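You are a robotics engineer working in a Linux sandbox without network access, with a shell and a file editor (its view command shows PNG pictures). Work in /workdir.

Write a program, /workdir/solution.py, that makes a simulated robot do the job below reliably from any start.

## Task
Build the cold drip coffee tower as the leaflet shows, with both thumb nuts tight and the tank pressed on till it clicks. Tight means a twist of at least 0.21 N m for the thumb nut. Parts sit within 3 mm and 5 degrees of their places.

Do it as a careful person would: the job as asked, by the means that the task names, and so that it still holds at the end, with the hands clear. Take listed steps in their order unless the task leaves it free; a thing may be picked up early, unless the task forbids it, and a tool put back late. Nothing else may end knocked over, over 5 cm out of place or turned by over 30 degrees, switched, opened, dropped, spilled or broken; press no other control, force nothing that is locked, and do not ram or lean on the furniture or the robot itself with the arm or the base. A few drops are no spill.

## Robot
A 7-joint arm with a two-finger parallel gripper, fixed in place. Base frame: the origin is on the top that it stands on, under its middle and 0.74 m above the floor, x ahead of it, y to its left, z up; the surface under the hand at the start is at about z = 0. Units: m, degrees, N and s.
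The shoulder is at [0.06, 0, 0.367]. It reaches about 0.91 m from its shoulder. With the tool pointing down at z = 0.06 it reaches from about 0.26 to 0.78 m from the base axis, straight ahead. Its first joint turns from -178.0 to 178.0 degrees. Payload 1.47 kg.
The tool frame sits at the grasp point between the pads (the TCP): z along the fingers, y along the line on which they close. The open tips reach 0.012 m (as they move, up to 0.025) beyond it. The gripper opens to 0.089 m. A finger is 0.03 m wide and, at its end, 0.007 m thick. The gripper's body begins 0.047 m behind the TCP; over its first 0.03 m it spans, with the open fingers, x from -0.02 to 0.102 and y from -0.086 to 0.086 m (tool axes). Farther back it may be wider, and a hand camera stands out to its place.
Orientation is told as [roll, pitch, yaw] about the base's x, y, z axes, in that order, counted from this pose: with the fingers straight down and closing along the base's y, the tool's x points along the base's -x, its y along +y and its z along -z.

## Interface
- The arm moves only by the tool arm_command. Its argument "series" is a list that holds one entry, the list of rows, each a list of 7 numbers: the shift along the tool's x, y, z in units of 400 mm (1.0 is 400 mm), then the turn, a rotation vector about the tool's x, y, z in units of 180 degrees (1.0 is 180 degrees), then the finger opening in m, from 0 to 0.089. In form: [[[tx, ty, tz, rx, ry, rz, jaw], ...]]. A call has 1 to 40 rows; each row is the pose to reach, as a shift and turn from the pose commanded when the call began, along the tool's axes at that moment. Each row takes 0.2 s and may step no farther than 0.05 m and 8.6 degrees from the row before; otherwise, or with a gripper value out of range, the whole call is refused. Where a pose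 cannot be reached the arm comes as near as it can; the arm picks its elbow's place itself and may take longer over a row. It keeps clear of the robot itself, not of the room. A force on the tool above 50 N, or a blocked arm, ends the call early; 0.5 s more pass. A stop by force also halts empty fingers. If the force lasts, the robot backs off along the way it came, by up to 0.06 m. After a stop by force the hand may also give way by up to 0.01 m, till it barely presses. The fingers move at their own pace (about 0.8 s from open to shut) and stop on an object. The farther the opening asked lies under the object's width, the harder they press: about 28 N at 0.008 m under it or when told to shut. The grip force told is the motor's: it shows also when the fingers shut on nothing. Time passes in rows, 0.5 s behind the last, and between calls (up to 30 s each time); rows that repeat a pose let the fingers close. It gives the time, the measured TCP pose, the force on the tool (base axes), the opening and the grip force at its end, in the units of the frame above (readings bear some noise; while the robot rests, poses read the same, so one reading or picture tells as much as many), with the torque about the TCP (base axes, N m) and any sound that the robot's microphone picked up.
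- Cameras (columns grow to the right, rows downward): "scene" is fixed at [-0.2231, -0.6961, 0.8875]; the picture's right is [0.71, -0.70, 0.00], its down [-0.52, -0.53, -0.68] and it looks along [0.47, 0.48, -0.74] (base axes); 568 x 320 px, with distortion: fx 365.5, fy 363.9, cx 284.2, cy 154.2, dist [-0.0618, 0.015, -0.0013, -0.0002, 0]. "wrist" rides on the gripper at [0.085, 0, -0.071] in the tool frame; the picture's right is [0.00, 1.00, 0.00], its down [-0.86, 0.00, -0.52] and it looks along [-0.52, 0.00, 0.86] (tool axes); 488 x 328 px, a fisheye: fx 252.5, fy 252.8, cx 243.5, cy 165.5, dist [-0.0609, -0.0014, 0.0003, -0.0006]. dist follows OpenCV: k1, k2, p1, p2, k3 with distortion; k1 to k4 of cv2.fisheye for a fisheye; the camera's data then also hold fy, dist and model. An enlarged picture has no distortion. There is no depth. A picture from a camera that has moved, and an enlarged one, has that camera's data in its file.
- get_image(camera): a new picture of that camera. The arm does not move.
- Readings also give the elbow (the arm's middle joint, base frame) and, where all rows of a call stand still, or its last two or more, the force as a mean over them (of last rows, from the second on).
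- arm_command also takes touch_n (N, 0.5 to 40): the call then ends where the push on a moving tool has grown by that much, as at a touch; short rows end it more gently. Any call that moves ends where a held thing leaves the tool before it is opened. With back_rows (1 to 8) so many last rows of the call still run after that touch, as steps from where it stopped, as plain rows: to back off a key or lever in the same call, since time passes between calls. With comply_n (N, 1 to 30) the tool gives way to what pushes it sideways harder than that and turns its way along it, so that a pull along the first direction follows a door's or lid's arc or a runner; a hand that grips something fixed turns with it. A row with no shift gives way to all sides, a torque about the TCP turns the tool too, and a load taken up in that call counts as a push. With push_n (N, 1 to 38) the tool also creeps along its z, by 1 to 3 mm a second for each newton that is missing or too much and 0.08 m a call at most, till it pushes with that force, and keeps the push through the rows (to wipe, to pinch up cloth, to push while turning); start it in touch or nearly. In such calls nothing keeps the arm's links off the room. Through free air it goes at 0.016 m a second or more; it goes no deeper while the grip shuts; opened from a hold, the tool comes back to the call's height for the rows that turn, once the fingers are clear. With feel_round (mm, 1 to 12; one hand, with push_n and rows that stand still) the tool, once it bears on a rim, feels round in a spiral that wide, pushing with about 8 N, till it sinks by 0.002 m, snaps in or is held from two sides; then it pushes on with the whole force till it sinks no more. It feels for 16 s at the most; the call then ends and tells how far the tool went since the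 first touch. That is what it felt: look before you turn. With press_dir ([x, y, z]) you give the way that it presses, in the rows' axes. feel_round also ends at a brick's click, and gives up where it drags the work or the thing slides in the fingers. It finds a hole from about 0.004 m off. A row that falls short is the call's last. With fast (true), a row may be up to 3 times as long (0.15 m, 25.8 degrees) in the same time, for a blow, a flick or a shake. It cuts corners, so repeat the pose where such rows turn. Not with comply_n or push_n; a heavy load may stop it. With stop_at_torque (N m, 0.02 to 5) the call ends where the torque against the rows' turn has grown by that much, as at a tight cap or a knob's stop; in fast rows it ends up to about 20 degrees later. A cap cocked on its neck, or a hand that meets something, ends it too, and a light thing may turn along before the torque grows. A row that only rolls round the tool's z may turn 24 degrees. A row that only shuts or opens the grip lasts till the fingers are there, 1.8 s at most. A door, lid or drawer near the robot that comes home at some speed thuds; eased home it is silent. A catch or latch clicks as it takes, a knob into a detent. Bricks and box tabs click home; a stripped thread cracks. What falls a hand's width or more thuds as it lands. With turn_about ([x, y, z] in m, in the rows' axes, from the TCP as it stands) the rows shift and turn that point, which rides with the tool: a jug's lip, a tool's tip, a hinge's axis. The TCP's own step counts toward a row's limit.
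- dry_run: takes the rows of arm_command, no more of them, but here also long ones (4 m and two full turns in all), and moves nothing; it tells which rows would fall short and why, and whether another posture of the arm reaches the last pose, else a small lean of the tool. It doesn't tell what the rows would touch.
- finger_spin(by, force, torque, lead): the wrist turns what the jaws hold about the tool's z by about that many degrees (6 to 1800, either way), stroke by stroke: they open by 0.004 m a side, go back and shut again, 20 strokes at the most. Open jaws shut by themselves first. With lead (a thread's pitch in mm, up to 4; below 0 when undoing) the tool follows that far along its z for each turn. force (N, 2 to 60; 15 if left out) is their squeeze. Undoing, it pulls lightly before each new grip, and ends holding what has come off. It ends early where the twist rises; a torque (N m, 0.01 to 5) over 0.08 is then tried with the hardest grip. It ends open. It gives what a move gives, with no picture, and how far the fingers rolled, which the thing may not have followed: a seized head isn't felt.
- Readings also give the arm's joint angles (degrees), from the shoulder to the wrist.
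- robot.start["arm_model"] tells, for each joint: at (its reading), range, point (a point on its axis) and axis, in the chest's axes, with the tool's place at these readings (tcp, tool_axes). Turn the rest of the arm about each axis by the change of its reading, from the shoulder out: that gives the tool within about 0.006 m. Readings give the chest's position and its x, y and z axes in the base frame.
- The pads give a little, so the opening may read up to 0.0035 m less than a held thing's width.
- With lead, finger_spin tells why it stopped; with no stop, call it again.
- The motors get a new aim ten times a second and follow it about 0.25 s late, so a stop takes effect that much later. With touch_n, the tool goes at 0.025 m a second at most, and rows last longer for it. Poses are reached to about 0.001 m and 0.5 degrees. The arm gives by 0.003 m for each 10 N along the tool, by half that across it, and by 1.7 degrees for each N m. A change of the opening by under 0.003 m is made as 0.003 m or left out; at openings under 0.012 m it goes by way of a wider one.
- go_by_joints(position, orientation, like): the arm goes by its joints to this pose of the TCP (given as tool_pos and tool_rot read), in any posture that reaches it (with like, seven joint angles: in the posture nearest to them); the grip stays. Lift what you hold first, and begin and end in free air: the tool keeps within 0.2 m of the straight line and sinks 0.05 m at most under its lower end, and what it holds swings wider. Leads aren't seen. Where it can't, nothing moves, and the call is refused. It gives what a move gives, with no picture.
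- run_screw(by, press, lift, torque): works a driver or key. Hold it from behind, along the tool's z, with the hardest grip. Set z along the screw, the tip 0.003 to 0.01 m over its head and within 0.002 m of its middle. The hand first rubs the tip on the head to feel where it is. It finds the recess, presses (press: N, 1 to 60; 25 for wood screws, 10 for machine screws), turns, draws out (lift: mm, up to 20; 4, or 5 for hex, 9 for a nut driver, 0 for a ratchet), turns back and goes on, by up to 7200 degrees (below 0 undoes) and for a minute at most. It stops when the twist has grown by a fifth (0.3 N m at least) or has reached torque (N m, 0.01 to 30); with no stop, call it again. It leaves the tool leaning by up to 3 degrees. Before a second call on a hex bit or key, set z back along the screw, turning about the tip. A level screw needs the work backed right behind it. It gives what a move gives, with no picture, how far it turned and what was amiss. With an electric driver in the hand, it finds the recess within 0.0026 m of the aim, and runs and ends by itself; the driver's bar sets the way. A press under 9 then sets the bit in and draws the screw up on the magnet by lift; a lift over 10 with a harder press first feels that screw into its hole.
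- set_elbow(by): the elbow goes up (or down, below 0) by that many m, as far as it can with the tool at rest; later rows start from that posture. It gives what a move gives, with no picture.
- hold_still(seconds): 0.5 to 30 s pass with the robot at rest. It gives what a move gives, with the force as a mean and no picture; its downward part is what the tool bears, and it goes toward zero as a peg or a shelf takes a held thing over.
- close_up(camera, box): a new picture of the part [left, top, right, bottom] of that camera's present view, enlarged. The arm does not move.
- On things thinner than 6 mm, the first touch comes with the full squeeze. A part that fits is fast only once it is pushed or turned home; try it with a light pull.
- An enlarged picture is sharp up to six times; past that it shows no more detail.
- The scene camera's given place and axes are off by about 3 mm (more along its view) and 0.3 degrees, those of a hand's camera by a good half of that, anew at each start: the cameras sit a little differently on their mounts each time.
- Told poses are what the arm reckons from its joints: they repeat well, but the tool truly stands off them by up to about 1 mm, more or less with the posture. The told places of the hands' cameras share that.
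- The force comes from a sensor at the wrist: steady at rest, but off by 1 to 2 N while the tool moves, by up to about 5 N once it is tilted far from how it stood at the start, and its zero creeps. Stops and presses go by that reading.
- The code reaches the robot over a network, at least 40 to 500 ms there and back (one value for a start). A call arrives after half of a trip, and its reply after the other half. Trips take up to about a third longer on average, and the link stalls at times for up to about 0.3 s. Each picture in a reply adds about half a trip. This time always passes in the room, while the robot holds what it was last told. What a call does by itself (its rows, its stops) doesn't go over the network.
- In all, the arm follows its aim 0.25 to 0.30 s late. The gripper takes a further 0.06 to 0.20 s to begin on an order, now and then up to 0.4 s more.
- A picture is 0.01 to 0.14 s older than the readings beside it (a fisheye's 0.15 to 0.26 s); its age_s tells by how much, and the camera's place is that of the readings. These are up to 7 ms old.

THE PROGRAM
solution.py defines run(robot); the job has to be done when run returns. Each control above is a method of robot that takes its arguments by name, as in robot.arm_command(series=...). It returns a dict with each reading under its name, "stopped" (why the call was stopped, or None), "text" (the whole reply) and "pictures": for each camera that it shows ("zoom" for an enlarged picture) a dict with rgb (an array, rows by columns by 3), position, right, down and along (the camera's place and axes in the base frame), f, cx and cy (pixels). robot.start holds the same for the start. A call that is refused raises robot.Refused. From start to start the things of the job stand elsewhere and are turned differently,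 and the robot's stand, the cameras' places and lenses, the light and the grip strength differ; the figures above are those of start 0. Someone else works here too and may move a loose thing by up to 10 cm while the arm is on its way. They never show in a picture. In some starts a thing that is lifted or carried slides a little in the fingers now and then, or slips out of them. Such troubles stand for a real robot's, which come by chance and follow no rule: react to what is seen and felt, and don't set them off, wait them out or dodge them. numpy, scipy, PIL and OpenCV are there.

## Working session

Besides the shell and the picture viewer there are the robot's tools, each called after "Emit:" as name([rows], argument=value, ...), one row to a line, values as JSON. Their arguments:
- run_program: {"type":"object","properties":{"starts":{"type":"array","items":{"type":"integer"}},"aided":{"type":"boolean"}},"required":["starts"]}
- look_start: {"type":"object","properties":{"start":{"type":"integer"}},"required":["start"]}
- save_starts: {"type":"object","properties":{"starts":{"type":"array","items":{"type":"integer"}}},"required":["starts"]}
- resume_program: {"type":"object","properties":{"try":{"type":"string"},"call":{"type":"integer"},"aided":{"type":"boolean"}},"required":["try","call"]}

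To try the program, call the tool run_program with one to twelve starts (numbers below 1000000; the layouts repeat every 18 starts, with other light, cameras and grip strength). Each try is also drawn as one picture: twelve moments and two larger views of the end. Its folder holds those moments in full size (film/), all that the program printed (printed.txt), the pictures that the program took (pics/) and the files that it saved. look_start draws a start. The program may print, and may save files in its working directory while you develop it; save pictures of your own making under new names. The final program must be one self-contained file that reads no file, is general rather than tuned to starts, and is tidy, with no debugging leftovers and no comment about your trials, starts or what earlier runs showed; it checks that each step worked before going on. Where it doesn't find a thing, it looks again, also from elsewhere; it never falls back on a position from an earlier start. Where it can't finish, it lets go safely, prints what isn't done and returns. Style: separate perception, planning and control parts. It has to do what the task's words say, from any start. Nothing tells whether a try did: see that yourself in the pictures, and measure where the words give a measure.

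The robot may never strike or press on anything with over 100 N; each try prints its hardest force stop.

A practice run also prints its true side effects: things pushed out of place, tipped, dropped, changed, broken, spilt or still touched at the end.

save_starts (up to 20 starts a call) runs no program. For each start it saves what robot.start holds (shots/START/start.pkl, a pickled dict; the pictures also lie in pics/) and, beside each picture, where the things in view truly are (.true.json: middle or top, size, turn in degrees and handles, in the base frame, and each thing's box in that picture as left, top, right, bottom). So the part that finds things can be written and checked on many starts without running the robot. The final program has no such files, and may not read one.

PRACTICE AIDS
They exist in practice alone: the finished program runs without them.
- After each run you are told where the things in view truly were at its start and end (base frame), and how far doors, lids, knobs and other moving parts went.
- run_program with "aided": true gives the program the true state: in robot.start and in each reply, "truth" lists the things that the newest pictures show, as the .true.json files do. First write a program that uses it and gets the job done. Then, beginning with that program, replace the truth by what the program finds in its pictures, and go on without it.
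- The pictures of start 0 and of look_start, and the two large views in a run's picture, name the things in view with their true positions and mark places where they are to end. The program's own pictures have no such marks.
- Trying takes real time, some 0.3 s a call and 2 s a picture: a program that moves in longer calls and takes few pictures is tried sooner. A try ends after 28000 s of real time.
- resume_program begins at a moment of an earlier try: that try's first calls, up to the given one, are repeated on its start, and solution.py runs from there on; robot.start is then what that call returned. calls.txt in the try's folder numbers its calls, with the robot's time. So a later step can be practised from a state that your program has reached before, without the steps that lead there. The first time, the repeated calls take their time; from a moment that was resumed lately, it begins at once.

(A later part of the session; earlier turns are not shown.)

```bash
cd /workdir && cat src/35_detect.py dev/hook.py dev/build.sh dev/env.py dev/ed.py
```

```text
# ======================================================================================
# Perception: finding things by their colours
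# ======================================================================================

def table_tint(views):
    """The table top's log red/green and green/blue ratios; other colours are told against them."""
    ratios = np.concatenate([-np.diff(view.levels, axis=2)[view.rgb[..., 2] > 70][::7] for view in views])
    return np.median(ratios[(ratios[:, 0] < -0.07) & (ratios[:, 1] < -0.07)], axis=0)


def materials(view, tint):
    """For each material, how much each pixel looks like it (0 to 1)."""
    levels = cv2.GaussianBlur(view.levels, (0, 0), np.clip(view.focal[0] / 800, 0.6, 1.5))
    red, yellow = np.moveaxis(-np.diff(levels, axis=2) - tint, 2, 0)
    off, green = np.hypot(red, yellow), yellow - red
    bare = levels[..., 1][(off < 0.05) & (view.rgb[..., 2] > 40)]
    light = levels[..., 1] - (max(4.7, np.percentile(bare, 60)) if bare.size > 2000 else 4.8)
    grey, lit = ramp(red, 0.38, 0.26) * ramp(yellow, 0.42, 0.3), ramp(light, -0.7, -0.4)
    brass = ramp(green, 0.28, 0.42) * ramp(yellow, 0.3, 0.5) * ramp(light, -1.9, -1.4)
    sheen = cv2.GaussianBlur(np.clip(green - 0.4 * red, -0.08, 0.08), (0, 0), np.clip(view.focal[0] / 300, 0.8, 4))
    return {"anything": np.maximum(ramp(off, 0.07, 0.13), ramp(light, -1.3, -1.7)),
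            "glass": ramp(sheen, 0.01, 0.036) * ramp(red, 0.2, 0.13) * lit,
            "white": ramp(red, 0.06, 0.11) * ramp(yellow, 0.03, 0.08) * grey * lit,
            "black": grey * ramp(light, -0.4, -0.7) * np.maximum(ramp(red, 0.01, 0.06), ramp(light, -0.9, -1.3)),
            "wood": ramp(red, 0.22, 0.35),
            "walnut": ramp(red, 0.2, 0.36) * ramp(light, -0.2, -0.5) * np.maximum(ramp(green, 0.06, -0.04), ramp(light, -1.5, -1.9)),
            "beech": ramp(red, 0.22, 0.33) * ramp(green, -0.02, 0.08) * ramp(light, -1.5, -1.1) * (1 - brass),
            "brass": brass,
            "amber": ramp(red, 0.08, 0.16) * ramp(yellow, 0.08, 0.16) * ramp(light, -1.7, -1.3)}


LAYERS, CELL = (0.003, 0.013, 0.025, 0.04, 0.055, 0.07, 0.1), 0.003


@lru_cache(maxsize=None)
def templates(kind, tilt):
    """For each turn of a part at that tilt: its pose, and kernels that weigh a material inside against outside."""
    found = []
    period = 360 if kind.round and not kind.reversible else 180
    for yaw in [0] if kind.round and tilt % 180 == 0 else range(0, period, 20 if kind.round else 10):
        thing = Thing(kind, pose(axes=turn(Z, yaw)) @ kind.resting(tilt))
        solids = [s.grown(0, 0.003) for s in thing.solids if s.material]
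        half = CELL * (4.5 + np.abs(thing.skin(0.05)[:, :2]).max() // CELL)
        grid = ground_grid((-half, -half), (half, half), CELL) + (CELL / 2, CELL / 2, 0)
        kernels = {}
        for level, material in itertools.product(LAYERS, sorted({s.material for s in solids})):
            inside = np.min([s.distance(grid + Z * level) for s in solids if s.material == material], axis=0) < 0
            outside = np.abs(ndimage.distance_transform_edt(~inside) - 2.4) < 1.05
            if inside.sum() > 4:
                kernels[material, level] = np.float32(inside / inside.sum() - 0.7 * outside / outside.sum())
        found.append((thing.at, kernels))
    return found


class Finder:
    """Finds things within radius of a point on the table, from pictures of the wrist camera."""

    def __init__(self, world, views, around, radius, ruled_out=()):
        self.views = [copy(view) for view in views]
        corners = world.table.skin(2.0)
        self.grid = ground_grid(np.maximum(around - radius - 0.1, corners.min(0)),
                                np.minimum(around + radius + 0.1, corners.max(0)), CELL).astype(float)
        self.region = np.linalg.norm((self.grid - around)[..., :2], axis=2) < radius
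        self.region &= world.table.grown(-0.01, 1).distance(self.grid) < 0
        for spot in ruled_out:
            self.region &= np.linalg.norm((self.grid - spot)[..., :2], axis=2) > 0.02
        self.grid[..., 2] = world.ground(self.grid)
        self.layers, self.screens = {}, []
        for view in self.views:
            view.free = view.open_pixels()
        self._hide(STAND + world.standing())

    def _hide(self, solids):
        self.screens += solids
        for view in self.views:
            view.paint(view.free, [s.grown(0.001, 0.001) for s in solids], 0)

    def _layer(self, material, level):
        """How much the views, taken together, show that material at that level over the ground."""
        if level not in self.layers:
            points, total = self.grid + Z * level, 0
            for view in self.views:
                weights = 1 / ((points - view.eye) ** 2).sum(-1).astype(np.float32) ** 2
                pixels = view.project(points).astype(np.float32)
                images = [image * view.free for image in view.materials.values()] + [view.free]
                total += np.array([cv2.remap(image, pixels, None, cv2.INTER_LINEAR) for image in images]) * weights
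            self.layers[level] = dict(zip(self.views[0].materials, total[:-1] / (total[-1] + 0.5)))
        return self.layers[level][material]

    def _unclaimed(self, thing):
        return min(s.distance(thing.middle) for s in self.screens) > 0.006

    def _seeds(self, kind, tilt, count):
        """The most likely poses of a part of that kind at that tilt, roughly."""
        turns = templates(kind, tilt)
        scores = np.array([np.mean([cv2.filter2D(self._layer(*key), -1, kernel, borderType=cv2.BORDER_CONSTANT)
                                    for key, kernel in kernels.items()], axis=0) for _, kernels in turns])
        best = scores.max(0) * self.region
        cells = np.argwhere((best == ndimage.maximum_filter(best, 9)) & (best > 0.08))
        seeds = (Thing(kind, shifted(turns[scores[:, i, j].argmax()][0], self.grid[i, j]))
                 for i, j in sorted(cells, key=lambda cell: -best[tuple(cell)]))
        return list(itertools.islice(filter(self._unclaimed, seeds), count))

    def views_of(self, thing, count=4):
        """The nearest views that show thing."""
        points = thing.skin(0.03)
        shown = [view for view in self.views if view.inside(points).mean() > 0.3]
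        return sorted(shown, key=lambda view: np.linalg.norm(view.eye - thing.middle))[:count]

    def _candidates(self, kind, tilts, count):
        """Seeds moved to where their colours end at their outlines, each with how well they do."""
        slack = (0.005, 0.005, 0.0003, 0, 0, 8)
        found = [fit(seed, self.views_of(seed), slack, (0.012, 0.005), colour_response, self.screens)
                 for tilt in tilts for seed in self._seeds(kind, tilt, count)]
        return [(thing, score) for thing, score in found if score > 0.2]

    def _gain(self, thing):
        """The area in square cm that the thing would explain, less the area that speaks against it."""
        solids, gains = [s for s in thing.solids if s.material], []
        for view in self.views_of(thing):
            cover = np.zeros(view.rgb.shape[:2], np.float32)
            view.paint(cover, solids, 1)
            like = np.max([view.materials[s.material] for s in solids], axis=0)
            pixel = 100 * np.linalg.norm(view.eye - thing.middle) / view.focal[0]
            gains.append(((like - 0.4) * cover * view.free).sum() * pixel ** 2)
        return np.mean(gains) if gains else 0.0

    def _choose(self, kinds, pool, worth):
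        """Takes the worthiest things from the pool, one for each of the kinds at most."""
        kinds, chosen = list(kinds), []
        while True:
            pool = [entry for entry in pool if entry[0].kind in kinds and self._unclaimed(entry[0])]
            worths = [worth(*entry) for entry in pool]
            if max(worths, default=0) <= 0:
                return chosen
            chosen.append(pool.pop(int(np.argmax(worths)))[0])
            kinds.remove(chosen[-1].kind)
            self._hide(chosen[-1].solids)

    def guess(self, kinds, toppled=False):
        """Where things of these kinds seem to be, by their colours.

        Unless they may have toppled, only parts that roll are looked for on their sides."""
        pool = []
        for kind in dict.fromkeys(kinds if self.views else []):
            tilts = kind.stances if toppled else [0, 90] if kind.rolls else [0]
            pool += self._candidates(kind, tilts, 3 + 2 * kinds.count(kind))
        return self._choose(kinds, pool, lambda thing, score: self._gain(thing) * score ** 2
                            * (1.3 if thing.tilt < 5 else 1) - 0.03)

    def _propped(self, thing):
        """Poses that look much like that of thing, but lean on something."""
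        sight = thing.middle - self.views[0].eye
        for tilt, yaw in itertools.product((18, 45), range(0, 360, 45)):
            seed = Thing(thing.kind, pose(axes=turn(Z, yaw)) @ thing.kind.resting(tilt))
            middle = thing.middle + sight * (seed.middle[2] - thing.middle[2]) / sight[2]
            yield Thing(thing.kind, shifted(seed.at, middle - seed.middle))

    def identify(self, kinds):
        """The things of these kinds whose edges the views, being enlarged pictures, bear out."""
        def refined(thing, slack):
            thing = fit(thing, self.views, slack, (0.004, 0.0015), screens=self.screens)[0]
            return thing, evidence(thing, self.views, self.screens)[0]

        def worth(thing, _):
            share, length = evidence(thing, self.views, self.screens)
            return (share - 0.4) * length * (1.1 if thing.tilt < 5 else 1) - 0.035 if share > convincing(thing.kind) else 0

        pool = []
        for kind in dict.fromkeys(kinds):
            matches = self._candidates(kind, kind.stances, 2)
            pool += [refined(thing, (0.002, 0.002, 0.0005, 0, 0, 3)) for thing, score in matches if score > 0.28]
            likeliest, score = max(matches, key=lambda match: match[1], default=(None, 0))
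            if score > 0.6 and kind.round and kind.height < 0.03 and not any(share > 0.88 for _, share in pool):
                pool += [refined(seed, (0.003, 0.003, 0.001, 8, 8, 8)) for seed in self._propped(likeliest)]
        return self._choose(kinds, pool, worth)


# ---------------- dev hook (never part of the final program) ----------------
import time as _tm, pickle as _pk, traceback as _tb, os as _os, copy as _cp
np.set_printoptions(precision=4,suppress=True,linewidth=200)
_KINDS={k.name:k for k in PARTS+[BASE,ROD,RODS,PEG_BOARD,RACK,SOMETHING,LEAFLET,LEAFLET_FOOT]}
_R=None; _B=None; _N=[0]
def _t(th): return None if th is None else (th.kind.name,th.at.copy())
def _s(th): return 'None' if th is None else '%s %s t%.1f y%.1f'%(th.kind.name,np.round(th.middle*1000,1).tolist(),th.tilt,bearing(th.at[:3,0] if th.tilt<45 or th.tilt>135 else th.at[:3,2]))
def _v(v):
    d={k:x for k,x in v.__dict__.items() if k not in('levels','materials','hand','rgb','load')}; d['free']=None
    d['load']=[(s.at,s.half,s.material) for s in v.load]; d['jpg']=cv2.imencode('.png',v.rgb)[1]; return d
def _sol(ss): return [(s.at,tuple(s.half),s.material) for s in ss]
def _dump(tag,obj):
    _N[0]+=1; _pk.dump(obj,open('d%03d_%s.pkl'%(_N[0],tag),'wb')); return 'd%03d'%_N[0]
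def _world(w): return dict(table=_sol([w.table]),unknown=w.unknown,fixtures=_sol(w.fixtures),boards=[_t(t) for t in w.boards],base=_t(w.base),loose=[_t(t) for t in w.loose],built=[_t(t) for t in w.built])
def _unworld(d,w=None):
    T=lambda t:None if t is None else Thing(_KINDS[t[0]],t[1])
    w=w or World(None); w.table=Solid(*d['table'][0]); w.unknown=d['unknown']; w.fixtures=[Solid(*s) for s in d['fixtures']]
    w.boards=[T(t) for t in d['boards']]; w.base=T(d['base']); w.loose=[T(t) for t in d['loose']]; w.built=[T(t) for t in d['built']]; return w
def _wrap(cls,name,before=None,after=None):
    fn=getattr(cls,name)
    def g(self,*a,**k):
        if before: before(self,*a,**k)
        t0=_tm.process_time()
        try: r=fn(self,*a,**k)
        except Trouble as e: _R.note('!!',name,type(e).__name__,e); raise
        if after: after(self,r,_tm.process_time()-t0,*a,**k)
        return r
    setattr(cls,name,g)
def _truth(th):
    c=[t for t in _R.__dict__.get('truth',[]) if np.linalg.norm(np.array(t['centre'])-th.middle)<0.02]
    return ' TRUE %s'%[(t['name'],t['centre'],t['tilt']) for t in c] if c else ''
def _install():
    global local_fit
    lf=local_fit
    def local_fit(thing,views,slack,screens=(),frame=None):
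        vs=[v for v in views if v is not None]; r,w=lf(thing,views,slack,screens,frame)
        f=r or thing; ev=evidence(f,vs,screens)
        import sys; who=sys._getframe(1).f_code.co_name
        tag=_dump(who.strip('_'),dict(thing=_t(thing),fit=_t(f),views=[_v(v) for v in vs],slack=slack,frame=frame,screens=_sol(screens),tool=_B.arm.at))
        _R.note(tag,who,'w%.2f'%w if r else 'REJECT','ev%.2f len%.2f'%ev,'d',np.round((f.middle-thing.middle)*1000,1).tolist(),'%.1fdeg'%gap(f.at,thing.at)[1],_s(f),_truth(f))
        return r,w
    def state(b,step):
        _pk.dump(dict(world=_world(b.world),error=b.camera.error,tint=b.camera.tint,start=_START,jaw=b.arm.jaw,call=_R.n),open('state%02d.pkl'%len(b.world.built),'wb'))
        _R.note('=== STEP',len(b.world.built),step.kind.name,'call',_R.n)
    _wrap(Builder,'do',state)
    _wrap(Finder,'guess',None,lambda f,r,t,kinds,toppled=False:_R.note('guess %.1fs'%t,len(kinds),toppled,'; '.join(_s(x) for x in r),
        _dump('guess',dict(views=[_v(v) for v in f.views],world=_world(_B.world),found=[_t(x) for x in r],kinds=[k.name for k in kinds])) if len(r)<len(kinds) or kinds[0] is not BASE and kinds[0] in PARTS else ''))
    fi=Finder.__init__
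    def init(f,world,views,around,radius,ruled_out=()): fi(f,world,views,around,radius,ruled_out); f.args=(_world(world),around,radius)
    Finder.__init__=init
    _wrap(Finder,'identify',None,lambda f,r,t,kinds:_R.note(_dump('identify',dict(views=[_v(v) for v in f.views],args=f.args,found=[_t(x) for x in r])),'identify %.1fs'%t,np.round(f.args[1]*1000).tolist(),'; '.join(_s(x)+' ev%.2f'%evidence(x,f.views)[0] for x in r)))
    _wrap(Planner,'move',None,lambda p,m,t,*a:_R.note('move %.1fs'%t,_s(m.thing),'hold',(*m.thing.kind.fitting,*m.thing.kind.fetching).index(m.hold),'room %.1f'%(m.pick.room*1000),'spot',None if m.spot is None else m.spot[:2,3]))
    _wrap(Scout,'_calibrate',None,lambda s,r,t:_R.note('calib',s.camera.error[:3,3]*1000,Rotation.from_matrix(s.camera.error[:3,:3]).as_rotvec(degrees=True),_s(s.world.base)))
    _wrap(Hand,'check',None,lambda h,r,t:_R.note('in hand',np.round(inverse(h.hold.tool)[:3,3]*1000,1).tolist(),np.round(inverse(h.hold.tool)[:3,2],3).tolist()))
    _wrap(Builder,'_insert',None,lambda b,r,t,step,tool:_R.note('insert',r,np.round((b.arm.at[:3,3]-tool[:3,3])*1000,1).tolist()))
    _wrap(Builder,'_recover',lambda b,step,tr:_R.note('RECOVER',type(tr).__name__,tr))
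    _wrap(Arm,'travel')
_run=run
def run(robot):
    global _R,_B,_START
    _R=_Log(robot); _install(); _START=robot.start
    init=Builder.__init__
    def binit(b,r):
        global _B,_START
        _B=b
        if not RESUME: return init(b,r)
        d=_pk.load(open(RESUME,'rb')); now=r.start; _START=r.start=d['start']; init(b,r); b.arm._read(now if 'tool_pos' in now else robot.hold_still(seconds=0.5))
        _unworld(d['world'],b.world); b.camera.error,b.camera.tint,b.arm.jaw=d['error'],d['tint'],d['jaw']; b.scout.explore=lambda:None
        do=b.do; b.do=lambda step:do(step) if len(b.world.built)<=STEPS.index(step)<=LAST else None
    Builder.__init__=binit
    if not RESUME:
        do=Builder.do; Builder.do=lambda b,step:do(b,step) if STEPS.index(step)<=LAST else None
    try: _run(_R)
    except Exception: _R.note(_tb.format_exc()); print(_tb.format_exc()[-600:])
    _R.note('END'); _pk.dump(dict(world=_world(_B.world),start=_START,error=_B.camera.error,tint=_B.camera.tint),open('end.pkl','wb'))
#!/bin/bash
# build.sh final | build.sh [LAST [RESUME_STATE]]
cd /workdir
if [ "$1" = final ]; then cat src/*.py > solution.py
else (cat src/*.py dev/logrobot.py dev/hook.py; echo "LAST=${1:-99}; RESUME='${2}'") > solution.py; fi
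python3 -c "import ast;ast.parse(open('solution.py').read())"; python3 -m pyflakes solution.py 2>/dev/null | head
import sys,glob,pickle,os; sys.path.insert(0,'/workdir/dev')
from mont import mont
from cam0 import start,loadpic
for _f in sorted(glob.glob('/workdir/src/*.py')): exec(compile(open(_f).read(),_f,'exec'))
np.set_printoptions(precision=4,suppress=True,linewidth=170)
def plane(v,o,eu,ev,ur,vr,S,grid=None,lab=2):
    U,V=np.meshgrid(np.arange(ur[0],ur[1],1/S),np.arange(vr[0],vr[1],1/S))
    im=v.sample(v.rgb[...,::-1].copy(),v.project(np.array(o)+U[...,None]*np.array(eu)+V[...,None]*np.array(ev)))
    im=(255*(im/255.)**0.75).astype('u1')
    if grid:
        for t in np.arange(np.ceil(ur[0]/grid)*grid,ur[1]-1/S,grid):
            x=int(round((t-ur[0])*S)); im[::5,x]=(0,0,255) if abs(t)>1e-6 else (0,255,0)
            if round(t/grid)%lab==0: cv2.putText(im,'%d'%round(t*1000),(x-8,im.shape[0]-4),0,0.35,(0,255,255),1)
        for t in np.arange(np.ceil(vr[0]/grid)*grid,vr[1]-1/S,grid):
            y=int(round((t-vr[0])*S)); im[y,::5]=(0,0,255) if abs(t)>1e-6 else (0,255,0)
            if round(t/grid)%lab==0: cv2.putText(im,'%d'%round(-t*1000),(0,y+3),0,0.35,(0,255,255),1)
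    return im
exec(open('/workdir/dev/truthworld.py').read())
def overlay(v,things,scale=1,screens=()):
    im=(255*(v.rgb[...,::-1]/255.)**0.65).astype('u1').copy()
    if scale!=1: im=cv2.resize(im,None,fx=scale,fy=scale,interpolation=cv2.INTER_CUBIC)
    for th,col in things:
        e=visible_edges(th,v,screens)
        for u in (v.project(e.points)+0.5)*scale-0.5: cv2.circle(im,tuple(np.int32(np.round(u*16))),12,col,-1,cv2.LINE_AA,4)
    return im
KINDS={k.name:k for k in NAMES.values()}
exec(open('/workdir/dev/hook.py').read().split('def _wrap')[0])
def unview(d):
    v=View.__new__(View); v.free=None; v.__dict__.update(d); v.rgb=cv2.imdecode(d['jpg'],1); v.load=[Solid(*s) for s in d['load']]; return v
def TH(t): return Thing(_KINDS[t[0]],t[1])
def dump(run,tag): return pickle.load(open(glob.glob(f'/workdir/runs/{run}*/{tag}*.pkl')[0],'rb'))
def topview(w,c=(0.25,0),half=0.55,S=400,extra=(),title=''):
    im=np.full((S,S,3),255,'u1'); k=S/2/half
    px=lambda p:np.int32(np.c_[S/2-(p[:,1]-c[1])*k,S/2-(p[:,0]-c[0])*k])
    for ss,col in [([w.table],(250,225,200)),(STAND[:1]+STAND[2:]+POLE[:1],(90,90,90)),(w.fixtures,(200,200,200)),(w.board_solids(),(130,190,230)),(w.base.solids[:1],(60,90,140)),(w.base.solids[1:],(0,0,0))]+[(t.solids,(0,160,0) if t.kind.clear else (0,0,200)) for t in w.loose]:
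        for s in ss: cv2.fillConvexPoly(im,cv2.convexHull(px(s.skin(0.01 if max(s.half)<0.1 else 0.1))),col)
    for t in w.loose: cv2.putText(im,t.kind.name.split()[-1][:3] if 'sleeve' not in t.kind.name else t.kind.name[:2],tuple(px(t.middle[None])[0]+(4,-4)),0,0.35,(0,0,0),1)
    for P,col in extra:
        for u in px(P): cv2.circle(im,tuple(u),0,col,-1)
    cv2.putText(im,title,(3,14),0,0.5,(0,0,255),1); return im
def edit(path,*pairs):
    s=open(path).read()
    for a,b in pairs:
        assert s.count(a)==1,(path,a,s.count(a))
        s=s.replace(a,b)
    open(path,'w').write(s)
def cut(path,a,b,new):
    s=open(path).read(); i=s.index(a); j=len(s) if b is None else s.index(b,i)
    open(path,'w').write(s[:i]+new+s[j:])
```

```bash
cd /workdir && cat src/00_head.py src/10_robot.py dev/logrobot.py dev/lg.sh; ls runs | tail -20
```

```text
"""Builds the cold drip coffee tower with a 7-joint arm and a wrist camera.

The file has five parts: geometry, the parts' models, perception, planning and control.
The job itself, in the leaflet's order, stands at the end. Units are m, N and degrees.
"""
from contextlib import suppress
from copy import copy
from dataclasses import dataclass, field, replace
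from functools import cached_property, lru_cache
import heapq
import itertools

import cv2
import numpy as np
from scipy import ndimage
from scipy.optimize import least_squares
from scipy.spatial import ConvexHull
from scipy.spatial.transform import Rotation


class Trouble(Exception):
    """A step did not work out; the message says how."""


# ======================================================================================
# Geometry: poses are 4 x 4 matrices
# ======================================================================================

X, Y, Z = np.eye(3)
TOOL_DOWN = np.diag([-1.0, 1.0, -1.0])


def unit(v):
    return v / np.maximum(np.linalg.norm(v, axis=-1, keepdims=True), 1e-12)


def turn(axis, degrees):
    return Rotation.from_rotvec(np.asarray(axis, float) * degrees, degrees=True).as_matrix()


def pose(position=(0, 0, 0), axes=np.eye(3)):
    T = np.eye(4)
    T[:3, :3], T[:3, 3] = axes, position
    return T


def inverse(T):
    return pose(-T[:3, :3].T @ T[:3, 3], T[:3, :3].T)


def apply(T, points):
    return np.asarray(points) @ T[:3, :3].T + T[:3, 3]


def shifted(T, by):
    return pose(T[:3, 3] + by, T[:3, :3])


def heading(degrees):
    return np.array([np.cos(np.radians(degrees)), np.sin(np.radians(degrees)), 0.0])


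def bearing(v):
    return np.degrees(np.arctan2(v[1], v[0]))


def wrap(degrees, period=360.0):
    return (degrees + period / 2) % period - period / 2


def angle_between(a, b):
    return np.degrees(np.arccos(np.clip(unit(a) @ unit(b), -1, 1)))


def turn_between(a, b):
    """The smallest rotation that takes direction a to direction b."""
    axis = np.cross(a, b)
    return turn(unit(axis) if np.linalg.norm(axis) > 1e-9 else X, angle_between(a, b))


def tool_axes(yaw, pitch=0.0, roll=0.0):
    """The tool's axes; a positive pitch raises the camera's side of the hand."""
    return turn(Z, yaw) @ turn(Y, pitch) @ turn(X, roll) @ TOOL_DOWN


def between(A, B, share):
    spin = Rotation.from_matrix(A[:3, :3].T @ B[:3, :3]).as_rotvec()
    return pose(A[:3, 3] + share * (B[:3, 3] - A[:3, 3]),
                A[:3, :3] @ Rotation.from_rotvec(share * spin).as_matrix())


def gap(A, B):
    """Distance and angle between two poses."""
    spin = Rotation.from_matrix(A[:3, :3].T @ B[:3, :3]).magnitude()
    return np.linalg.norm(A[:3, 3] - B[:3, 3]), np.degrees(spin)


@dataclass
class Solid:
    """A box (three half sizes) or a cylinder along z (radius and half length), whose sharp ends show as edges."""
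    at: np.ndarray
    half: tuple
    material: str = None
    sharp: tuple = (-1, 1)

    @property
    def top(self):
        up = np.abs(self.at[2, :3])
        return self.at[2, 3] + (up if len(self.half) == 3 else np.array([np.hypot(*up[:2]), up[2]])) @ self.half

    def distance(self, points):
        p = (points - self.at[:3, 3]) @ self.at[:3, :3]
        if len(self.half) == 2:
            p = np.stack([np.hypot(p[..., 0], p[..., 1]), p[..., 2]], -1)
        d = np.abs(p) - self.half
        return np.linalg.norm(np.maximum(d, 0), axis=-1) + np.minimum(d.max(-1), 0)

    def skin(self, step):
        """Points on the surface, about step apart."""
        def spread(half):
            return np.linspace(-half, half, int(np.ceil(2 * half / step)) + 1)
        if len(self.half) == 2:
            radius, half = self.half
            around = np.linspace(0, 2 * np.pi, max(8, int(2 * np.pi * radius / step)), endpoint=False)
            rings = [(radius, z) for z in spread(half)] + [(radius / 2, -half), (radius / 2, half)]
            points = np.array([(r * np.cos(a), r * np.sin(a), z) for r, z in rings for a in around])
        else:
            points = np.array(list(itertools.product(*map(spread, self.half))))
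            points = points[(np.abs(points) >= np.array(self.half) - 1e-9).any(1)]
        return apply(self.at, points)

    def moved(self, T):
        return replace(self, at=T @ self.at)

    def grown(self, sideways, endways):
        by = np.r_[np.full(len(self.half) - 1, sideways), endways]
        return replace(self, half=tuple(np.maximum(self.half + by, 1e-4)))

    def entry(self, eye, points):
        """Where the rays from eye through the points enter, in shares of the way to each; inf if they miss."""
        start = (eye - self.at[:3, 3]) @ self.at[:3, :3]
        ways = (points - eye) @ self.at[:3, :3] + 1e-12
        flat = slice(2 if len(self.half) == 2 else 0, 3)
        half = np.array(self.half[-1:] if len(self.half) == 2 else self.half)
        ends = (np.stack([-half, half])[:, None] - start[flat]) / ways[:, flat]
        near, far = ends.min(0).max(1), ends.max(0).min(1)
        if len(self.half) == 2:
            a, b = (ways[:, :2] ** 2).sum(1), ways[:, :2] @ start[:2]
            spread = b * b - a * (start[:2] @ start[:2] - self.half[0] ** 2)
            root = np.sqrt(np.maximum(spread, 0))
            near, far = np.maximum(near, (-b - root) / a), np.minimum(far, np.where(spread > 0, (root - b) / a, -1))
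        return np.where((near < far) & (far > 0), near, np.inf)

    def edges(self, eye, step):
        """The edges seen from eye: points, their tangents, and whether each lies on the outline."""
        eye = (eye - self.at[:3, 3]) @ self.at[:3, :3]
        found = []

        def straight(middle, axis, half, outline):
            count = max(1, int(2 * half / step))
            points = middle + np.outer((np.arange(count) + 0.5) * 2 / count - 1, axis) * half
            found.append((points, np.tile(axis, (count, 1)), np.full(count, outline)))

        if len(self.half) == 2:
            radius, half = self.half
            out = np.array([heading(a) for a in np.linspace(0, 360, max(16, int(6.3 * radius / step)), False)])
            for end in self.sharp if half else (np.sign(eye[2]),):
                face, side = end * eye[2] > half, out @ eye > radius
                seen = face | side
                found.append(((out * radius + Z * end * half)[seen], np.cross(Z, out[seen]), (face != side)[seen]))
            if np.hypot(*eye[:2]) > 1.05 * radius and half:
                aside = np.degrees(np.arccos(radius / np.hypot(*eye[:2])))
                for side in (-1, 1):
                    straight(heading(bearing(eye) + side * aside) * radius, Z, half, True)
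        else:
            for k, signs in itertools.product(range(3), itertools.product((-1, 1), repeat=2)):
                side = np.insert(signs, k, 0)
                facing = (side * eye > self.half).sum()
                if facing:
                    straight(side * self.half, np.eye(3)[k], self.half[k], facing == 1)
        points, tangents, outline = map(np.concatenate, zip(*found or [(np.zeros((0, 3)),) * 2 + (np.zeros(0, bool),)]))
        return apply(self.at, points), tangents @ self.at[:3, :3].T, outline


def hidden(point, eye, solids):
    return any(s.entry(eye, point[None])[0] < 1 for s in solids if s.material != "glass")


def box(x, y, z, material=None):
    low, high = np.sort(np.array([x, y, z], float), axis=1).T
    return Solid(pose((low + high) / 2), tuple((high - low) / 2), material)


def cylinder(radius, z, x=0.0, y=0.0, material=None, sharp=(-1, 1)):
    return Solid(pose((x, y, (z[0] + z[1]) / 2)), (radius, abs(z[1] - z[0]) / 2), material, sharp)


def bar(start, end, half_width, half_thickness):
    """A box from start to end; its width lies as near to the x axis as it can."""
    start, end = np.array(start, float), np.array(end, float)
    along = unit(end - start)
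    across = unit(X - along * along[0])
    return Solid(pose((start + end) / 2, np.column_stack([across, np.cross(along, across), along])),
                 (half_width, half_thickness, np.linalg.norm(end - start) / 2))


# ======================================================================================
# Models: the robot
# ======================================================================================

OPEN = 0.089
SHOULDER = np.array([0.06, 0.0, 0.367])
CAMERA = pose((0.085, 0.0, -0.071), np.column_stack([Y, (-0.8566, 0, -0.5159), (-0.5159, 0, 0.8566)]))
CAMERA_TILT = 31.06
STAND = [box((-0.135, 0.135), (-0.135, 0.215), (0.068, 0.1)), cylinder(0.125, (0.0, 0.07)),
         cylinder(0.064, (0.1, 0.3), 0.06)]
POLE = [cylinder(0.032, (0.1, 1.0), -0.095, 0.175), box((-0.15, 0.02), (0.1, 0.25), (0.78, 1.0))]


def finger_reach(opening):
    """How far the finger tips stand beyond the TCP; they advance as the hand shuts."""
    return np.sqrt(0.0547 ** 2 - (0.035 - (OPEN - opening) / 2) ** 2) - 0.030


def finger_solids(opening):
    tip, face = finger_reach(opening), opening / 2
    knuckle = np.interp(opening, (0, 0.021, 0.056, OPEN), (0.054, 0.062, 0.075, 0.087))
    rise = np.interp(opening, (0, 0.021, 0.056, OPEN), (-0.040, -0.045, -0.055, -0.069))
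    solids = []
    for side in (-1, 1):
        joint = (0, side * (face + 0.011), tip - 0.046)
        elbow = (0, side * (knuckle - 0.006), rise)
        solids += [box((-0.0155, 0.0155), (side * face, side * (face + 0.007)), (tip - 0.040, tip)),
                   box((-0.009, 0.009), (side * face, side * (face + 0.0135)), (tip - 0.040, tip - 0.009)),
                   bar(joint, (0, side * 0.02, -0.064), 0.013, 0.006),
                   bar(joint, elbow, 0.007, 0.008), bar(elbow, (0, side * 0.04, -0.085), 0.007, 0.007)]
    return solids


def palm_solids():
    return [box((-0.023, 0.031), (-0.051, 0.051), (-0.075, -0.047)),
            box((-0.031, 0.035), (-0.051, 0.051), (-0.112, -0.075)),
            box((-0.037, 0.037), (-0.048, 0.048), (-0.152, -0.112)),
            box((-0.057, -0.03), (-0.016, 0.016), (-0.121, -0.082)),
            Solid(pose((0.095, 0, -0.084), turn(Y, -CAMERA_TILT)), (0.0125, 0.013, 0.0125)),
            Solid(pose((0.06, 0, -0.106), turn(Y, -CAMERA_TILT)), (0.031, 0.005, 0.005)),
            box((-0.011, 0.011), (-0.053, -0.03), (-0.176, -0.154)), cylinder(0.041, (-0.24, -0.15))]


@lru_cache(maxsize=None)
def finger_points(opening):
    return np.vstack([s.skin(0.005) for s in finger_solids(opening)])


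@lru_cache(maxsize=None)
def palm_points():
    return np.vstack([s.skin(0.008) for s in palm_solids()])


def hand_points(opening):
    """Points on the hand's surface, in the tool's frame."""
    return np.vstack([finger_points(round(opening, 3)), palm_points()])


class Kinematics:
    """The arm's joints and links, from the model that the robot tells."""

    # Balls round the links: the joint that carries them, their place in the straight arm, their radius.
    BALLS = [(1, (0.06, 0.105, 0.367), 0.07), (1, (0.06, 0.1, 0.45), 0.065), (1, (0.06, 0.04, 0.51), 0.06),
             (1, (0.06, 0.0, 0.56), 0.056), (2, (0.085, 0.0, 0.62), 0.056), (2, (0.112, -0.015, 0.66), 0.06),
             (3, (0.112, -0.095, 0.66), 0.062), (3, (0.075, -0.09, 0.71), 0.055), (3, (0.04, -0.055, 0.755), 0.054),
             (3, (0.035, 0.0, 0.78), 0.056), (3, (0.035, 0.0, 0.825), 0.052), (4, (0.035, -0.005, 0.87), 0.052),
             (4, (0.035, -0.04, 0.91), 0.046), (4, (0.035, -0.07, 0.955), 0.042), (4, (0.035, -0.07, 1.0), 0.046),
             (5, (0.035, -0.015, 1.003), 0.048), (5, (0.035, 0.025, 1.003), 0.048), (5, (0.0, 0.0, 1.025), 0.048),
             (5, (-0.041, 0.0, 1.005), 0.046)]

    def __init__(self, start):
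        model = start["arm_model"]
        chest = pose(start["chest position"], np.array(start["chest axes"]).T)
        self.range = np.array(model["range"], float) + (4, -4)
        self.range[3:] = (38, self.range[3, 1] + 2.5), (-115, 115), (-35, self.range[5, 1]), (-160, 160)
        self.axes = unit(np.array(model["axis"]) @ chest[:3, :3].T)
        self.points = apply(chest, model["point"])
        self.tool = chest @ pose(model["tcp"], Rotation.from_matrix(np.array(model["tool_axes"]).T).as_matrix())
        _, self.axes, self.points, self.tool = self._chain(-np.array(model["at"]))

    def _chain(self, joints):
        spins = Rotation.from_rotvec(self.axes * np.radians(joints)[:, None]).as_matrix()
        links = np.tile(np.eye(4), (7, 1, 1))
        links[:, :3, :3] = spins
        links[:, :3, 3] = self.points - np.einsum("nij,nj->ni", spins, self.points)
        for k in range(1, 7):
            links[k] = links[k - 1] @ links[k]
        axes = np.einsum("nij,nj->ni", links[:, :3, :3], self.axes)
        points = np.einsum("nij,nj->ni", links[:, :3, :3], self.points) + links[:, :3, 3]
        return links, axes, points, links[6] @ self.tool

    def forward(self, joints):
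        return self._chain(np.asarray(joints, float))[3]

    def balls(self, joints):
        links = self._chain(np.asarray(joints, float))[0]
        return (np.array([apply(links[k], place) for k, place, _ in self.BALLS]),
                np.array([radius for *_, radius in self.BALLS]))

    def _rates(self, joints):
        _, axes, points, tool = self._chain(joints)
        return tool, np.vstack([np.cross(axes, tool[:3, 3] - points).T, 0.3 * axes.T])

    def solve(self, target, guess, free=np.ones(7)):
        """Joint angles near guess that reach target with the free joints; None if it is out of reach."""
        joints = np.array(guess, float)
        for _ in range(25):
            tool, J = self._rates(joints)
            spin = Rotation.from_matrix(target[:3, :3] @ tool[:3, :3].T).as_rotvec()
            error = np.r_[target[:3, 3] - tool[:3, 3], 0.3 * spin]
            if np.linalg.norm(error) < 1e-4:
                return joints
            J = J * free
            step = np.degrees(J.T @ np.linalg.solve(J @ J.T + 2e-5 * np.eye(6), error))
            joints += step * min(1, 25 / np.abs(step).max())
        return None

    def allows(self, joints):
        return joints is not None and ((joints >= self.range[:, 0]) & (joints <= self.range[:, 1])).all()

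    def postures(self, target):
        """Elbow-up joint angles for a pose: first with the arm in one plane, then with the elbow swung aside."""
        wrist = target[:3, 3] - 0.25 * target[:3, 2] - SHOULDER
        azimuth, span = bearing(wrist), np.linalg.norm(wrist)
        bend = np.interp(span, (0.2, 0.45, 0.6, 0.72), (175, 135, 100, 50))
        lean = np.interp(span, (0.2, 0.45, 0.72), (-35, 0, 55))
        spin = wrap(180 + azimuth - bearing(target[:3, 1]) + 90)
        joints = self.solve(target, (azimuth, lean, 0, bend, 0, 180 - bend - lean, spin), np.arange(7) != 2)
        queue = [] if joints is None else [(joints, np.eye(7)[2] * (1, -1)[side], 0) for side in (0, 1)]
        for count, (joints, swing, steps) in enumerate(queue):
            if count and self.allows(wrap(joints)):
                yield wrap(joints)
            idle = np.linalg.svd(self._rates(joints)[1])[2][-1]
            idle *= np.sign(idle @ swing)
            further = self.solve(target, joints + 22 * idle) if steps < 7 else None
            if further is not None:
                queue.append((further, idle, steps + 1))

import pickle as _pk, time as _tm
class _Log:
    """dev only: logs every call to log.txt"""
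    def __init__(s,r): s._r=r; s.start=r.start; s.Refused=r.Refused; s.f=open('log.txt','w'); s.n=0; s.calls=[]; s.t0=_tm.time()
    def note(s,*a): print('#',*a,file=s.f,flush=True)
    def __getattr__(s,name):
        fn=getattr(s._r,name)
        def call(**kw):
            k2={k:(('%d rows->'%len(v[0]))+str(np.round(np.array(v[0][-1])*[400,400,400,180,180,180,1000],1).tolist()) if k=='series' else (np.round(v,3).tolist() if not isinstance(v,str) else v)) for k,v in kw.items()}
            s.n+=1
            try: r=fn(**kw)
            except s.Refused as e:
                print(s.n,name,k2,'REFUSED',e,file=s.f,flush=True); raise
            std=('time_s','tool_pos','tool_rot','contact_force','moment','opening','grip_force','joint angles')
            skip=std+('elbow','joints allow','chest ','truth')
            extra=' | '.join(l for l in r['text'].split('\n') if not l.startswith(skip))
            print(s.n,'[%.0f]'%(_tm.time()-s.t0),name,k2,*[r[k] for k in std if k in r],extra if name not in('close_up','get_image') else '',file=s.f,flush=True)
            s.truth=r.get('truth') or s.__dict__.get('truth',[])
            return r
        return call
#!/bin/bash
# lg.sh run from to : compact view of log lines between two markers
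awk -v a="$2" -v b="$3" 'index($0,a){p=1} p{print} p&&index($0,b)&&!index($0,a){exit}' /workdir/runs/$1*/log.txt | grep -v "close_up\|get_image\|hold_still" | sed -E "s/arm_command //; s/'series': //; s/\[[0-9]+\] //; s/(\[[^]]*\] [0-9.]+ -?[0-9.]+) \[[^]]*\]/\1/; s/the force on the tool changed by as much as was asked; the commanded pose now lies on the row's line.*/TOUCH/; s/'position'.*'like': [^}]*//; s/ TRUE.*', \[/ T[/; s/\.0([],])/\1/g; s/, /,/g" | cut -c1-${4:-260}
013_start63
013_start64
013_start66
013_start67
013_start70
014_start23
015_start23
016_start23
016_start28
016_start30
017_start72
017_start73
017_start74
017_start75
017_start79
017_start83
017_start85
017_start87
017_start88
017_start89
```

```bash
cd /workdir && cat runs/01[4-7]*/log.txt | grep -v '^#' | grep -v "close_up\|get_image" | sed -E 's/.*\] ([a-z_]+) .*\[[^]]*\] ?/\1: /' | sed -E 's/-?[0-9]+(\.[0-9]+)?/N/g' | sort | uniq -c | sort -rn | cut -c1-420 | head -40
```

```text
   1909 mean: 
   1879 arm_command: 
   1270 go_by_joints: 
    337 arm_command: stops so far: N, the hardest at N N
    315 mean: | stops so far: N, the hardest at N N
    193 go_by_joints: stops so far: N
    174 go_by_joints: stops so far: N, the hardest at N N
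    164 mean: | stops so far: N
    145 mean: | fingers rolled: N | strokes: N
    145 arm_command: stopped in row N: the force on the tool changed by as much as was asked; the commanded pose now lies on the row's line, as far along as the tool got
     38 arm_command: stops so far: N
     32 mean: | stops so far: N, the hardest at N N | fingers rolled: N | strokes: N
     29 mean: | stopped in row N: it sank and bears again, or is held from two sides; the commanded pose is now the measured one
     17 mean: | fingers rolled: N | strokes: N | stopped: the jaws are shut, and hold nothing
     16 arm_command: stops so far: N, the hardest at N N | stopped in row N: the force on the tool changed by as much as was asked; the commanded pose now lies on the row's line, as far along as the tool got
     12 go_by_joints: stops so far: N, the hardest at N N | stopped: the force on the tool passed its limit at N N (the readings are from after the stop); the commanded pose is now the measured one
      9 mean: | fingers rolled: N | strokes: N | stopped: the twist at the wrist rose to the torque asked for
      4 mean: | heard: snap
      4 arm_command: stops so far: N | stopped in row N: the force on the tool changed by as much as was asked; the commanded pose now lies on the row's line, as far along as the tool got
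      4   File "solution.py", line N, in run
      3   File "solution.py", line N, in g
      3     try: r=fn(self,*a,**k)
      3            ~~^^^^^^^^^^^^^
      2 mean: | stops so far: N, the hardest at N N | fingers rolled: N | strokes: N | stopped: the twist at the wrist rose to the torque asked for
      2     ~~~~~~~~~~~~~~~~~~~~~^^
      2     try: _run(_R)
      2          ~~~~^^^^
      2 
      1 mean: | stops so far: N, the hardest at N N | stopped in row N: it sank and bears again, or is held from two sides; the commanded pose is now the measured one
      1 mean: | heard: thud | stops so far: N, the hardest at N N
      1 mean: | heard: snap | stops so far: N, the hardest at N N
      1 mean: | heard: snap | stops so far: N
      1 go_by_joints: heard: thud | stops so far: N, the hardest at N N | stopped: the held thing left the tool; the commanded pose is now the measured one
      1 arm_command: stops so far: N | stopped in row N: the arm was blocked (arm near the robot's body); the commanded pose is now the measured one
      1 arm_command: stopped in row N: the held thing left the tool; the commanded pose is now the measured one
      1 arm_command: heard: thud
      1 ValueError: need at least one array to concatenate
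      1 IndexError: list index out of range
      1   File "solution.py", line N, in table_tint
      1   File "solution.py", line N, in learn_tint
```

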